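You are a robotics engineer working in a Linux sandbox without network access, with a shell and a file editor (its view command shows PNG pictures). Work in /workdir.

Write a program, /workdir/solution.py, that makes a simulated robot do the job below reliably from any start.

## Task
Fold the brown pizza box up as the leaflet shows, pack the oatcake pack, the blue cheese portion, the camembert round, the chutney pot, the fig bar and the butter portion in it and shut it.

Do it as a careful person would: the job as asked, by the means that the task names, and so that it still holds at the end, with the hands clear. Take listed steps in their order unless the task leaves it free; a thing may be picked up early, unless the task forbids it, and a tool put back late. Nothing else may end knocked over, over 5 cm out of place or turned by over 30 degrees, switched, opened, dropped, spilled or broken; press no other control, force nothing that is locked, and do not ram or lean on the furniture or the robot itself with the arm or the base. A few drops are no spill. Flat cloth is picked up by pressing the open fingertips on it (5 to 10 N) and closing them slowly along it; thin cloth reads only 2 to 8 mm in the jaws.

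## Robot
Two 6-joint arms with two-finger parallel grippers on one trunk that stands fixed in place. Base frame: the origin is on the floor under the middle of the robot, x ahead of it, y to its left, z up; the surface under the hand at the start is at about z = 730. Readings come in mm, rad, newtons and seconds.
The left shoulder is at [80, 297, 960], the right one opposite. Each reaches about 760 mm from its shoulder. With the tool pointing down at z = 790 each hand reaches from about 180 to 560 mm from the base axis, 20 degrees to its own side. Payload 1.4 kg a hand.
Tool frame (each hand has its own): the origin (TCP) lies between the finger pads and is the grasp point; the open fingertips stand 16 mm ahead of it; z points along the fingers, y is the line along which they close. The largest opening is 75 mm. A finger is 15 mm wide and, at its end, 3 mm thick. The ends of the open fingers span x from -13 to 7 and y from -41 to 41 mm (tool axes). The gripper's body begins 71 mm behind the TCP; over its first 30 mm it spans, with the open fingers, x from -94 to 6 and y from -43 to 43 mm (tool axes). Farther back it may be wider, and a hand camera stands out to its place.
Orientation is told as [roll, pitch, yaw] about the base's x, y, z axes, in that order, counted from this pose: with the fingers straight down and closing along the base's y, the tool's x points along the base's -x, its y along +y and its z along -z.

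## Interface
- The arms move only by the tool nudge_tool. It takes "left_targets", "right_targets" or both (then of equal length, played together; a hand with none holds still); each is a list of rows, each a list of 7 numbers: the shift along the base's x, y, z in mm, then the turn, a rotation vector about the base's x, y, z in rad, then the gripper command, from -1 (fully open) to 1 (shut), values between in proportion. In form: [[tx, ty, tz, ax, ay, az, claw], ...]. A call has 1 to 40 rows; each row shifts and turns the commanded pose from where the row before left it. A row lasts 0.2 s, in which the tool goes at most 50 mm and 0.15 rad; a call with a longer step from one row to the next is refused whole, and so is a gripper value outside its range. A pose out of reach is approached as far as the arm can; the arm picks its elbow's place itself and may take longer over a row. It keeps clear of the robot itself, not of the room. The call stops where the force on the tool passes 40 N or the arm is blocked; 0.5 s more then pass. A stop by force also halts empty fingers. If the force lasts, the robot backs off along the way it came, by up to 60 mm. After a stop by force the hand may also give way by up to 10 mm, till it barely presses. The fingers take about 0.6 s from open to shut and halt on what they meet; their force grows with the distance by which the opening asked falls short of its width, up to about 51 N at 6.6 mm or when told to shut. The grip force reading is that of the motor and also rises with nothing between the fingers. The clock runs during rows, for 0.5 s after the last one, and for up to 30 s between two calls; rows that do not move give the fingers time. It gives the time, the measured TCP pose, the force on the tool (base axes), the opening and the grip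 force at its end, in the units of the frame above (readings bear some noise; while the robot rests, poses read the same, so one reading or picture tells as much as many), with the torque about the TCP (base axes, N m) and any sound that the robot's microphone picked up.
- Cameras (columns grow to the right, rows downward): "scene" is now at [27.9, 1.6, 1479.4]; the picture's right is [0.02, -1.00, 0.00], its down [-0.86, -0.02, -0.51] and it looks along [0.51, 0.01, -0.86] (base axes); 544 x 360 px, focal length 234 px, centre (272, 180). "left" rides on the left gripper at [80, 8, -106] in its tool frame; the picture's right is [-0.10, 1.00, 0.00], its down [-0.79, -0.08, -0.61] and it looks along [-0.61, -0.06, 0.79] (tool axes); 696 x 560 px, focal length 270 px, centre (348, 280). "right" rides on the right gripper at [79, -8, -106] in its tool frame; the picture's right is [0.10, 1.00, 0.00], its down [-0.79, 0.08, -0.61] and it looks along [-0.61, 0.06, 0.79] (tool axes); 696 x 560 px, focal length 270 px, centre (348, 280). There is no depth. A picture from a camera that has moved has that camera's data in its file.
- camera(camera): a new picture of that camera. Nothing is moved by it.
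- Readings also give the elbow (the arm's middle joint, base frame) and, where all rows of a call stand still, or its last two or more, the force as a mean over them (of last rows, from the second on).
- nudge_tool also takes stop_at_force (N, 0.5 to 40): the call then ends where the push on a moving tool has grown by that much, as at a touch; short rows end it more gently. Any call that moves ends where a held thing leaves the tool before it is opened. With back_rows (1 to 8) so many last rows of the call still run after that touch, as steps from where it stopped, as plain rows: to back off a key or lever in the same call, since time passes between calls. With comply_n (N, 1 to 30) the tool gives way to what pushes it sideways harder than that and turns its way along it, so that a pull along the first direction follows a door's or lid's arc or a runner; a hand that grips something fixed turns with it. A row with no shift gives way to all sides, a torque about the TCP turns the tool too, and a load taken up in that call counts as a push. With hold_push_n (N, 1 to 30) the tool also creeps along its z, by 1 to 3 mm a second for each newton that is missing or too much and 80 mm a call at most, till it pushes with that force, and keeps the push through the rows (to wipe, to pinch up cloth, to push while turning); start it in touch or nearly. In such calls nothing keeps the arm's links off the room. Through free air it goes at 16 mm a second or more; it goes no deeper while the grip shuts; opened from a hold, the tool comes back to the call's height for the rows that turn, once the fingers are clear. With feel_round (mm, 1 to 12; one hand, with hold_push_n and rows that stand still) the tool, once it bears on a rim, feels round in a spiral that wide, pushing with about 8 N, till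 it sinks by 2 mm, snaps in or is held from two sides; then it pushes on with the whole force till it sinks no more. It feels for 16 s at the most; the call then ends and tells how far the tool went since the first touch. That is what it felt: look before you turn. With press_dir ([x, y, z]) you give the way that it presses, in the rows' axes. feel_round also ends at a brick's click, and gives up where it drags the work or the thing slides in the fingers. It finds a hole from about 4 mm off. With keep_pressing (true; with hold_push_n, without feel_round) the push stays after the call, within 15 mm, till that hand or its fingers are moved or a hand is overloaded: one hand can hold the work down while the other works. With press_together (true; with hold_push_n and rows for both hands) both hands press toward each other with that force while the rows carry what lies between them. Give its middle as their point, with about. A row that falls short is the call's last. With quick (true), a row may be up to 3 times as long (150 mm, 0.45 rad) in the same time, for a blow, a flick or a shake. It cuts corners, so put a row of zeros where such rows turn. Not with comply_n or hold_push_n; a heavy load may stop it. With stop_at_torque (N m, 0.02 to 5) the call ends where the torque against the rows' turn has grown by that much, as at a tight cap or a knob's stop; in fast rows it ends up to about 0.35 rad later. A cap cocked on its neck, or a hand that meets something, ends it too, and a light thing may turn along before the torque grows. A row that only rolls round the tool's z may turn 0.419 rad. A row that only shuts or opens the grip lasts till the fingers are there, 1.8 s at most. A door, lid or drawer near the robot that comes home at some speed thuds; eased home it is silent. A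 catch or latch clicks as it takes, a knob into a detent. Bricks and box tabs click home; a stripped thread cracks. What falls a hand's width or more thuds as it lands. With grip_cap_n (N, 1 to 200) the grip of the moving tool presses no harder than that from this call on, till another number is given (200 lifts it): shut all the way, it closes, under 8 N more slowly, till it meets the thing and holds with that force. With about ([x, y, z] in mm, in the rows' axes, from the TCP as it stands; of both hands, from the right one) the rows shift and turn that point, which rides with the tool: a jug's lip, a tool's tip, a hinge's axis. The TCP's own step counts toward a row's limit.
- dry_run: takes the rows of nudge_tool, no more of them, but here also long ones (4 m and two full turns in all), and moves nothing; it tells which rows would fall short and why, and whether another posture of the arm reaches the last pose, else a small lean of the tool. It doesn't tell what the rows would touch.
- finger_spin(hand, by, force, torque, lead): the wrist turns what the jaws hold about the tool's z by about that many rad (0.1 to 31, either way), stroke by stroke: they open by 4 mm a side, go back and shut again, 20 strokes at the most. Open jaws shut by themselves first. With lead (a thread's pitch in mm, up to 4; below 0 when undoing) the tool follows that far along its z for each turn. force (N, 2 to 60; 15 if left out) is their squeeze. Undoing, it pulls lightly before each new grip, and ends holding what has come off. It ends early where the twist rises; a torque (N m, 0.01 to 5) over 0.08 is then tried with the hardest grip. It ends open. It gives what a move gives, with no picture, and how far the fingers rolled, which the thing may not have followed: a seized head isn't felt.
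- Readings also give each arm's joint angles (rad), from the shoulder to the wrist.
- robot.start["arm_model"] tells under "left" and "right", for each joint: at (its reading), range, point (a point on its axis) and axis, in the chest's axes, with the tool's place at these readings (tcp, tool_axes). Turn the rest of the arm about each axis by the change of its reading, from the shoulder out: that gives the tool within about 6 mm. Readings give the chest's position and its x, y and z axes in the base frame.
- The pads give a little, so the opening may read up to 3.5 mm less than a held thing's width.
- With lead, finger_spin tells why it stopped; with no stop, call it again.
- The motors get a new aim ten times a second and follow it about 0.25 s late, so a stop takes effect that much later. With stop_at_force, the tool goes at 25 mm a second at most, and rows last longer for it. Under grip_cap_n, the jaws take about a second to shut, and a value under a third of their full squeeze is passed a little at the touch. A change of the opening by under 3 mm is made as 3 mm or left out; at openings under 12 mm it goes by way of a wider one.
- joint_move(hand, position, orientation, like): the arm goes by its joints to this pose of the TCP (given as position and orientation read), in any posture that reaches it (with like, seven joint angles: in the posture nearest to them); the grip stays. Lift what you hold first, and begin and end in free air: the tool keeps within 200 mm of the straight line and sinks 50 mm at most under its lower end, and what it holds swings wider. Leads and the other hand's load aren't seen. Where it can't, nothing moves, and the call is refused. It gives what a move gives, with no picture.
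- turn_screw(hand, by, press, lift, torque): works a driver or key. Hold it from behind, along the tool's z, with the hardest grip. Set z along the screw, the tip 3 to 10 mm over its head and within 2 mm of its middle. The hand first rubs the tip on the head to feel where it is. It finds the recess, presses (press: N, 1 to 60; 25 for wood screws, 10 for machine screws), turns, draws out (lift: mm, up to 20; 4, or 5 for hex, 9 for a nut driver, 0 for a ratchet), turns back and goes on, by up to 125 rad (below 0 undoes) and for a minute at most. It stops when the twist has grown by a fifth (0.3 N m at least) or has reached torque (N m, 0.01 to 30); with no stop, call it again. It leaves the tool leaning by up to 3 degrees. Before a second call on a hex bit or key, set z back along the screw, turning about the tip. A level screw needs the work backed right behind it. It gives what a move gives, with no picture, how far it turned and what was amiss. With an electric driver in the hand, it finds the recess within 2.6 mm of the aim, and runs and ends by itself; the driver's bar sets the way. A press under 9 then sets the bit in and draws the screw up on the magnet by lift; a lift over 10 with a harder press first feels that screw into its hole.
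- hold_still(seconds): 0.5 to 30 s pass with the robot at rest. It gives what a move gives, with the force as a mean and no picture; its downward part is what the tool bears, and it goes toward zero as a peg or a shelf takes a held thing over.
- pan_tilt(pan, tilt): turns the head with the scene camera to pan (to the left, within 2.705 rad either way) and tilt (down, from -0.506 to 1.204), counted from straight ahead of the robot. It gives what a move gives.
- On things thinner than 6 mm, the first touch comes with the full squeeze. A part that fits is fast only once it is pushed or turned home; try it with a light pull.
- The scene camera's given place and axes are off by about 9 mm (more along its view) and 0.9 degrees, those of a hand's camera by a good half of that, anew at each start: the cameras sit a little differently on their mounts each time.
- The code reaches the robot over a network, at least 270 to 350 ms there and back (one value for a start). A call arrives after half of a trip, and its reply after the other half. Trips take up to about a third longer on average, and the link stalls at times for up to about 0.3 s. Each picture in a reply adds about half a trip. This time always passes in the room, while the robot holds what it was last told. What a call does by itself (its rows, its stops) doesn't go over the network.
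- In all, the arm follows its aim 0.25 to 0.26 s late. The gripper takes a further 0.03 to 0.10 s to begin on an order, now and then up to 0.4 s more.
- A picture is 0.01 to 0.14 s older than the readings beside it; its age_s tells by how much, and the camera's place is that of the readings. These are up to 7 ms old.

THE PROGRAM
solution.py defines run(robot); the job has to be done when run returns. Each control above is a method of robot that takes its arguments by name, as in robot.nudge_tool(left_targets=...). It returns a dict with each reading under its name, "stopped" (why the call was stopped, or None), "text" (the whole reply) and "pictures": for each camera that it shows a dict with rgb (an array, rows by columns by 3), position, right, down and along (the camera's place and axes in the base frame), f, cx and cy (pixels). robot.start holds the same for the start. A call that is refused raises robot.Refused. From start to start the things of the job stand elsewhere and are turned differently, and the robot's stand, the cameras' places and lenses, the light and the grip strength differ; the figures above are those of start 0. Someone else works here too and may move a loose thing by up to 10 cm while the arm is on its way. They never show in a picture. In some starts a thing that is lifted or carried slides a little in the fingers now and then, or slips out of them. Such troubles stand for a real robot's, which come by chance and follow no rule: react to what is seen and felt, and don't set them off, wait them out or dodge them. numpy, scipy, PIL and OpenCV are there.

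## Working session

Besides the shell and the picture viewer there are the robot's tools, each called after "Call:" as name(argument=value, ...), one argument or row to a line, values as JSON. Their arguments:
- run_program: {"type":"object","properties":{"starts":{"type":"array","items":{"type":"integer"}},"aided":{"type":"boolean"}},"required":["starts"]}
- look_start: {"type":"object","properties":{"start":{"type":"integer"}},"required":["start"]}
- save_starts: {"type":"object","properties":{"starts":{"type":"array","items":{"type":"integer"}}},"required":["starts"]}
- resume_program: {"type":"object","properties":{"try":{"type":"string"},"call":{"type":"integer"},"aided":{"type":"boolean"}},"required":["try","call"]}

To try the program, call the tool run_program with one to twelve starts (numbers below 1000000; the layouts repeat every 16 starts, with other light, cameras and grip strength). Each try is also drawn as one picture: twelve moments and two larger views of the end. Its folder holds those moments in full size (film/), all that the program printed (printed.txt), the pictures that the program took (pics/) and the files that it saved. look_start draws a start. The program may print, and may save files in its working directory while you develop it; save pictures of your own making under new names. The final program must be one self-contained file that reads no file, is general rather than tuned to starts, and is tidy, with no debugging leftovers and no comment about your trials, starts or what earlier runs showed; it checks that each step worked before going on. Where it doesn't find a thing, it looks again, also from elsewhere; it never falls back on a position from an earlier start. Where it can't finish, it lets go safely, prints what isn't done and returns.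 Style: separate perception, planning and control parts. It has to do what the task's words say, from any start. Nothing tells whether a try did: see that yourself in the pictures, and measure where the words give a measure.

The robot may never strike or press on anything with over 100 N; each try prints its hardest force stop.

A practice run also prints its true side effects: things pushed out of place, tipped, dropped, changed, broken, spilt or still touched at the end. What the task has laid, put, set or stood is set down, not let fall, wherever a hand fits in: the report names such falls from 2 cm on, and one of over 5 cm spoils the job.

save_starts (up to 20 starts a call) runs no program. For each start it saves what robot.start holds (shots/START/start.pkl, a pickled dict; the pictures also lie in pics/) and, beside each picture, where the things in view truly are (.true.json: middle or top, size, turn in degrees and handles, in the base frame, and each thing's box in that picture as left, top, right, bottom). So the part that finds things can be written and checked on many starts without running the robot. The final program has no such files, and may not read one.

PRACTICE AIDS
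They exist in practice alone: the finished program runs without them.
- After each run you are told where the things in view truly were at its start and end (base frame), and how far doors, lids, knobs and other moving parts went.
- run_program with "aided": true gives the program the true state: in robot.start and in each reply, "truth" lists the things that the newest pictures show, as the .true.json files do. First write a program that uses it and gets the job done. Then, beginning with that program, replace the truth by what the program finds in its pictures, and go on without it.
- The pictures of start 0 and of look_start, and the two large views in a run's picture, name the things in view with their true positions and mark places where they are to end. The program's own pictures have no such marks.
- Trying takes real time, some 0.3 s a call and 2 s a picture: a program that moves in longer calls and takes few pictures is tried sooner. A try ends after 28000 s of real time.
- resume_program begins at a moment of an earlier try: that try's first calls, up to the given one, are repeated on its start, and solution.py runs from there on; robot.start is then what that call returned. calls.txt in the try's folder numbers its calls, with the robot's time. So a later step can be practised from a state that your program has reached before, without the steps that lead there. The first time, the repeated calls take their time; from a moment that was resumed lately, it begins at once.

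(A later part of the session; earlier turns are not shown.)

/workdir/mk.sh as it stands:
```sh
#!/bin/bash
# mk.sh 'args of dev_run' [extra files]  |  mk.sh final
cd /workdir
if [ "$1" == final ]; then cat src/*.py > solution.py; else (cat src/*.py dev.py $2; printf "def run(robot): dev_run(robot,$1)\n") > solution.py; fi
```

View /tmp/v.png

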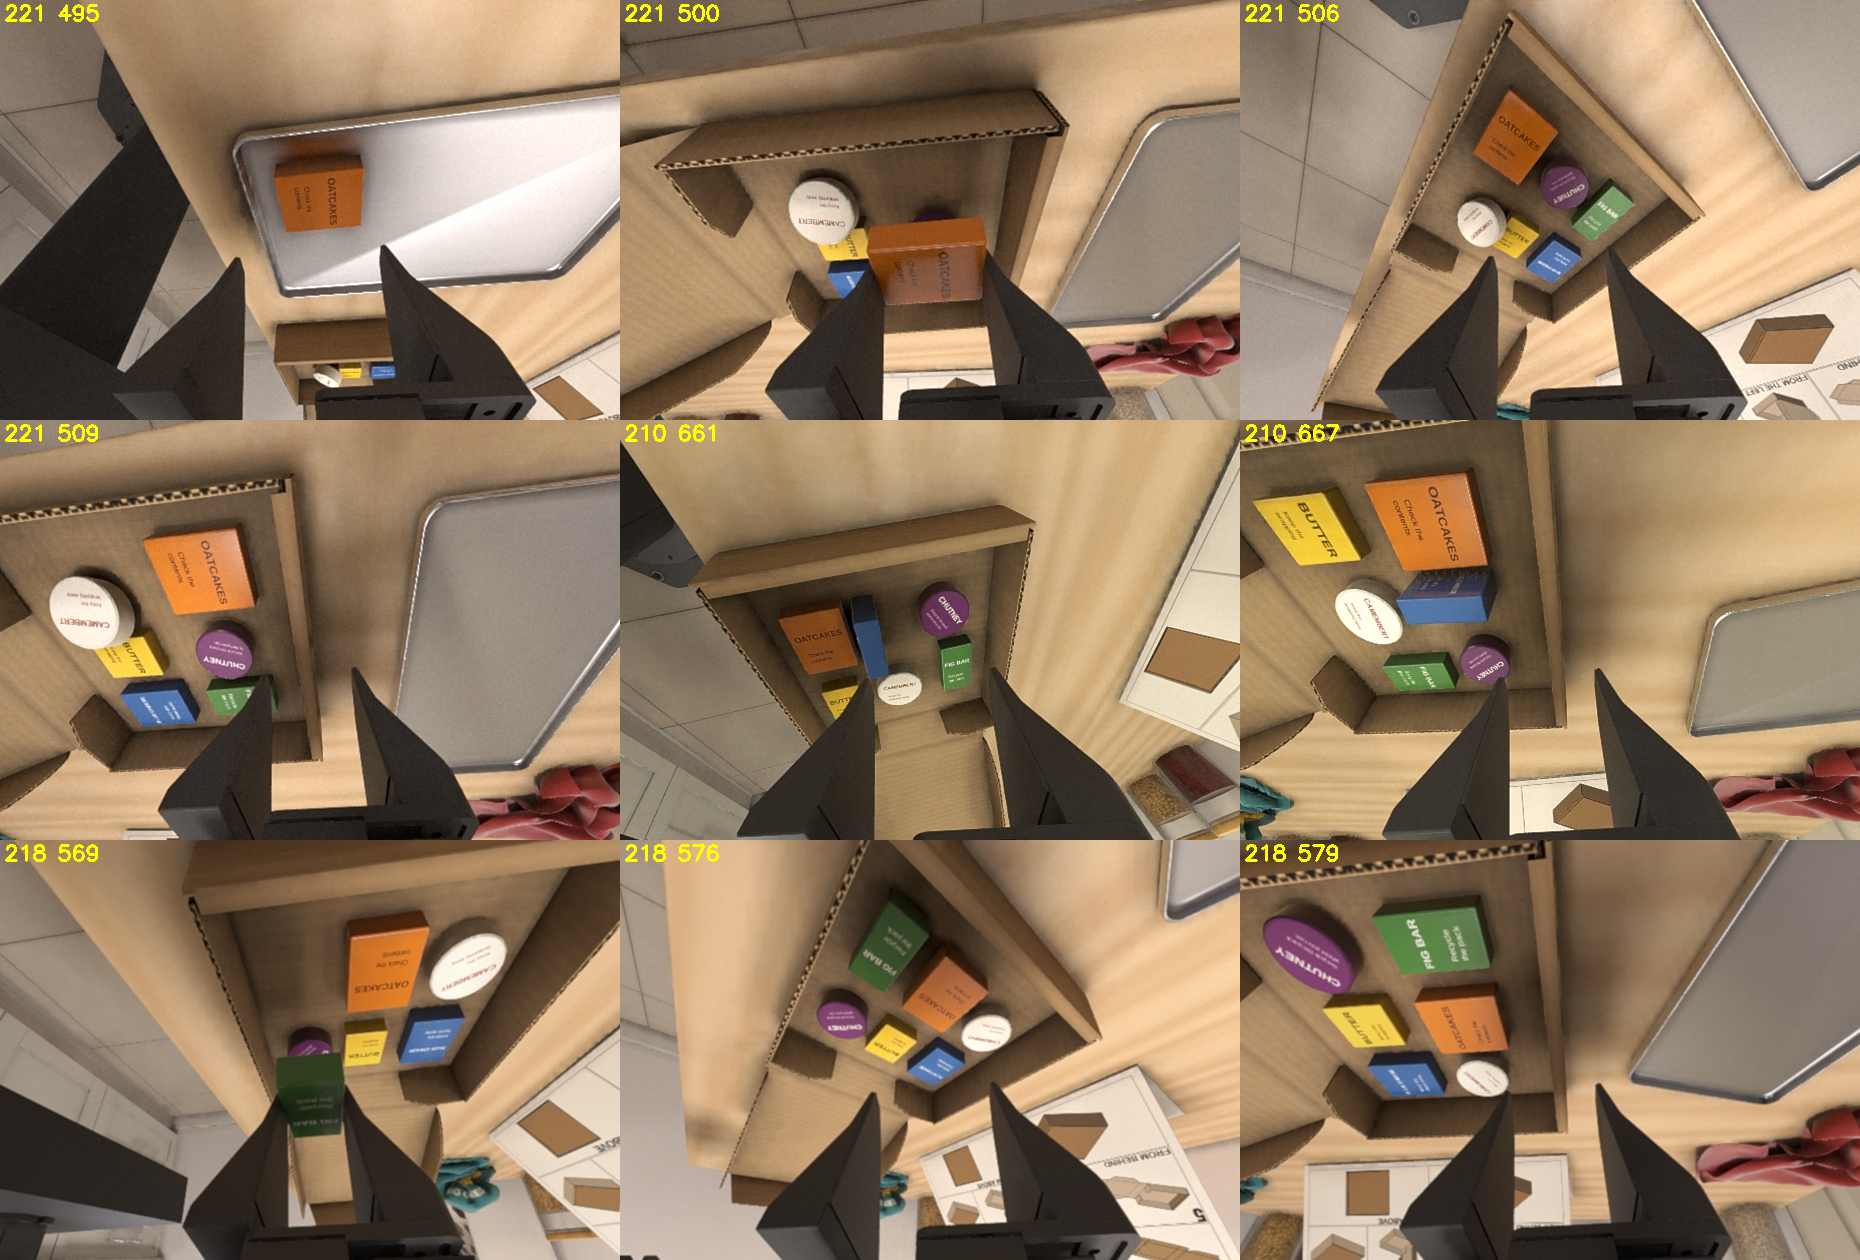

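```bash
cd /workdir; python3 - <<'E'
import cv2,numpy as np
def P(s,n): 
    im=cv2.resize(cv2.imread(f'runs/073_start{s}/pics/{n}_left.png')[:440,60:640],(435,330)); cv2.putText(im,f'{s} {n}',(4,20),0,.7,(0,255,255),2); return im
rows=[[P(221,n) for n in (469,474,481,487)],[P(210,n) for n in (559,566,571,580)],[P(210,n) for n in (589,600,607,616)],[P(210,n) for n in (625,634,639,646)]]
cv2.imwrite('/tmp/v.png',np.vstack([np.hstack(r) for r in rows]))
E
cat src/c_food.py
```

```text
def table_edge(views):
    """The x of the table's front edge, from (shot, camera) pairs: the longest straight break along y."""
    xs, ys = np.arange(190, 420, 2.0), np.arange(-620, 200, 5.0)
    grid = np.stack([*np.meshgrid(xs, ys, indexing='ij'), np.full((len(xs), len(ys)), TABLE)], -1)
    votes, counts = 0, 0
    for shot, camera in views:
        pixels, depth = camera.project(grid)
        colours = gaussian_filter1d(lookup(shot.colours, pixels), 2, axis=1)
        seen = (lookup(shot.clear, pixels) > 0.5) & (depth > 50)
        wood = np.median(colours[-25:][seen[-25:]], 0) if seen[-25:].any() else 0
        strange = np.minimum(norm(colours - wood, axis=2), 1.0)
        rise = np.roll(strange, 2, 0) - np.roll(strange, -2, 0)
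        plain = 1 - uniform_filter1d(strange, 15, axis=0, origin=-7)
        seen &= np.roll(seen, 2, 0) & np.roll(seen, -2, 0)
        votes += (np.clip(rise / 0.15, 0, 1) * plain * seen).sum(1)
        counts += seen.sum(1)
    share = (votes / (counts + 30))[2:-2]
    return xs[2:-2][share.argmax()] if share.max() > 0.2 else xs[0]


class Food:
    """A food as a prism of one colour. Its place is x, y and the heading of its long side."""

    floor = TABLE + 3.5    # in the tray as in the box

    def __init__(self, name, length, width, height, hue, hue_spread, saturation):
        self.name, self.length, self.width, self.height = name, length, width, height
        self.hue, self.hue_spread, self.saturation = hue, hue_spread, saturation
        self.round, self.place = length == width, None
        if self.round:
            angles = np.arange(24) * 15
            self.normals = np.c_[cos(angles), sin(angles)]
            self.outline = self.normals * width / 2
        else:
            sides = [(1, 0), (0, 1), (-1, 0), (0, -1)]
            self.normals = np.repeat(sides, 6, 0)
            along = np.tile(np.linspace(-0.85, 0.85, 6), 4)[:, None]
            self.outline = (self.normals + along * self.normals[:, ::-1]) * [length / 2, width / 2]

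    @staticmethod
    def spread(places, vectors):
        c, s = cos(places[:, 2:]), sin(places[:, 2:])
        return np.stack([c * vectors[:, 0] - s * vectors[:, 1], s * vectors[:, 0] + c * vectors[:, 1]], -1)

    def distance(self, points):
        """How far the nearest of these points lies outside the food, seen from above."""
        normals, outline = (self.spread(self.place[None], vectors)[0] for vectors in (self.normals, self.outline))
        return ((points[:, None, :2] - self.place[:2] - outline) * normals).sum(2).max(1).min()

    def colour_map(self, shot):
        hue, saturation, value = cv2.split(shot.hsv)
        low, high = self.saturation
        fits = np.exp(-(((hue - self.hue + 180) % 360 - 180) / self.hue_spread) ** 4)
        fits = np.maximum(fits, np.clip((0.11 - saturation) / 0.05, 0, 1))    # near white, the hue tells nothing
        fits *= np.clip((saturation - low) / 0.08 + 1, 0, 1) * np.clip((high - saturation) / 0.08 + 1, 0, 1)
        return (fits * np.clip(value / (0.15 if low else 0.25) - 0.8, 0, 1)).astype('f4')

    def fit(self, shot, camera, places, colour, gap):
        """How well the silhouette (judged `gap` mm to either side) and the colour fit at each place."""
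        normals, outline = self.spread(places, self.normals), places[:, None, :2] + self.spread(places, self.outline)
        facing = ((camera.position[:2] - outline) * normals).sum(2) > 0

        def pixels(outward, height):
            return camera.project(np.concatenate([outline + outward * normals, np.full_like(outline[..., :1], height)], 2))[0]

        total, count, top = 0, 0, self.floor + self.height
        for height, weight in ((top, 1 - 0.4 * facing), (self.floor, 0.6 * facing)):
            inner, outer, beyond = (pixels(k * gap, height) for k in (-1, 1, 3))
            a, b, c = (lookup(shot.colours, p) for p in (inner, outer, beyond))
            contrast = np.maximum(norm(a - b, axis=2) - 0.4 * norm(b - c, axis=2), 0)
            weight = weight * (lookup(shot.clear, inner) > 0.5)
            total, count = total + (contrast / (contrast + 0.08) * weight).sum(1), count + weight.sum(1)
        inside = pixels(-5, top)
        seen = lookup(shot.clear, inside) > 0.5
        coloured = (lookup(colour, inside) * seen).sum(1) / np.maximum(seen.sum(1), 1)
        return total / np.maximum(count, 22) * np.minimum(1.4 * coloured, 0.7 + 0.3 * coloured)

    def seek(self, shot, camera, spots):
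        """Look for the food around the given spots; gives its best place and the quality of the fit."""
        colour = self.colour_map(shot)
        pixels = camera.project(np.c_[spots, np.full(len(spots), self.floor + self.height)])[0]
        spots = spots[lookup(cv2.blur(colour * shot.clear, (9, 9)), pixels) > 0.3]
        if not len(spots):
            return None, 0.0
        places = np.array([(*spot, yaw) for spot in spots for yaw in ([0] if self.round else range(0, 180, 20))])
        scores = np.concatenate([self.fit(shot, camera, part, colour, 4) for part in np.array_split(places, len(places) // 20000 + 1)])
        steps, results = np.array(list(np.ndindex(5, 5, 5))) - 2.0, []
        for _ in range(5):
            place = places[scores.argmax()]
            scores = np.where((abs(places - place) < (15, 15, 30)).all(1), 0, scores)
            for size, gap in ((2, 3), (1, 2), (0.5, 1.5)):
                trials = place + steps * size * [1, 1, 0 if self.round else 2.5]
                fits = self.fit(shot, camera, trials, colour, gap)
                place = np.average(trials, 0, np.exp(60 * (fits - fits.max())))
            results.append((place, fits.max()))
        return max(results, key=lambda r: r[1])


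def shows_food(shot, camera, points):
    """Whether the green, blue or purple of the foods shows at these points of the room."""
    pixels = camera.project(points)[0]
    hue, saturation, value = lookup(shot.hsv, np.rint(pixels)).T
    seen = lookup(shot.clear, pixels) > 0.5
    return (seen & (saturation > 0.35) & (value > 0.1) & (hue > 75) & (hue < 340)).sum() > 0.01 * seen.sum()


def lower_edge(shot, camera, lines):
    """Which of these lines, listed from the top down, is the lower edge of a lit face over a dark gap, and how clearly."""
    darkest = np.percentile(lookup(shot.grey, camera.project(lines)[0]), 15, axis=1)
    drop = -gaussian_filter1d(darkest, 1.5, order=1)
    return drop.argmax(), drop.max()


def shadow_band(shot, camera, lines):
    """How many of these lines, listed from the top down, differ in brightness from the face on which the first ones lie."""
    profile = np.median(lookup(shot.grey, camera.project(lines)[0]), axis=1)
    return (abs(profile - profile[:8].max()) > 0.3).sum()


def foods():
    return [Food('oatcake pack', 54, 44, 18, 28, 12, (0.2, 1)), Food('blue cheese portion', 52, 40, 17, 218, 20, (0.15, 1)),
            Food('camembert round', 44, 44, 18, 110, 130, (0, 0.18)), Food('chutney pot', 42, 42, 18, 299, 35, (0.15, 1)),
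            Food('fig bar', 55, 30, 17, 111, 30, (0.2, 1)), Food('butter portion', 42, 34, 16, 50, 10, (0.4, 1))]
```

View /tmp/v.png

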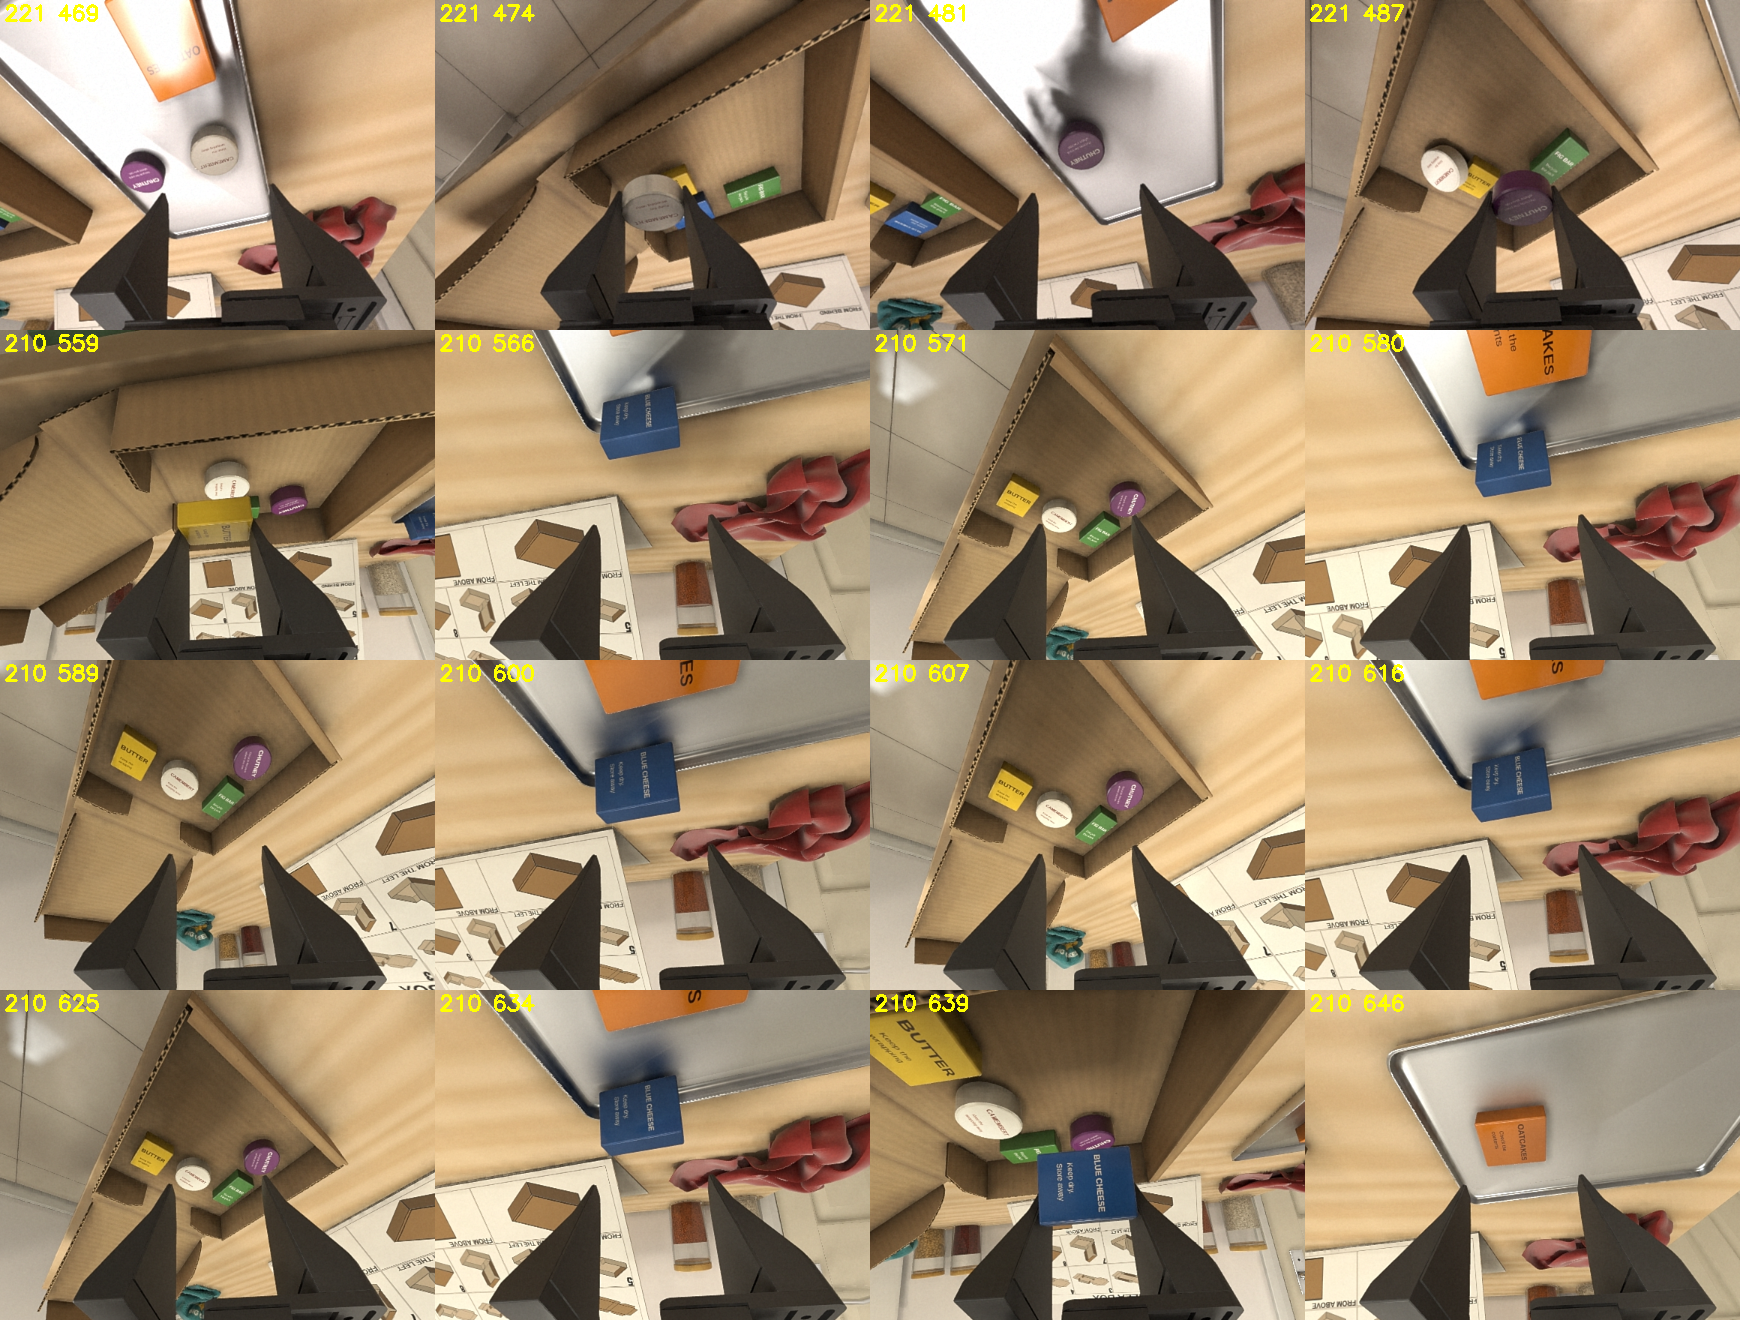

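```bash
cd /workdir; ./mk.sh final; cp solution.py /tmp/solution_074.py; rm -rf /tmp/src_074; cp -r src /tmp/src_074; diff /tmp/solution_073.py solution.py; python3 -c "import solution"
```

```text
605a606,615
>     def refit(self, shot, mean, name, angles, ignore):
>         """For a panel that carries far-reaching others: the state in which the whole box fits best, from each of these angles."""
>         fits = []
>         for angle in angles:
>             self.set_angle(name, angle, 4)
>             trial = mean.copy()
>             trial[self.ANGLES.start + NAMES.index(name)] = angle
>             fits.append(self.settle(shot, trial, 0.5, 30, ignore))
>         return max(fits, key=lambda fit: fit[0])[1]
> 
623,625c633,638
<                 angle = self.scan(shot, mean, name, np.arange(low, high + 1.0, 1.25))
<                 self.set_angle(name, angle, 4)
<                 mean[self.ANGLES.start + NAMES.index(name)] = angle
---
>                 index = self.ANGLES.start + NAMES.index(name)
>                 if rides_on('lid', name):
>                     mean = self.refit(shot, mean, name, np.arange(low, high + 1.0, 4), riders(doubtful))
>                 else:
>                     mean[index] = self.scan(shot, mean, name, np.arange(low, high + 1.0, 1.25))
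>                 self.set_angle(name, mean[index], 4)
1393c1406
<         self.latched = self.tucked = False
---
>         self.latched = self.swung = self.tucked = False
1785c1798,1800
<         if 'back' in bench.doubts:
---
>         if self.swung:
>             bench.expect('back', 30, 0, 70)
>             self.belief.set_angle('lid', 0, 3)
1809,1810c1824
<         bench.expect('back', 30, 0, 70)
<         self.belief.set_angle('lid', 0, 3)
---
>         self.swung = True
```

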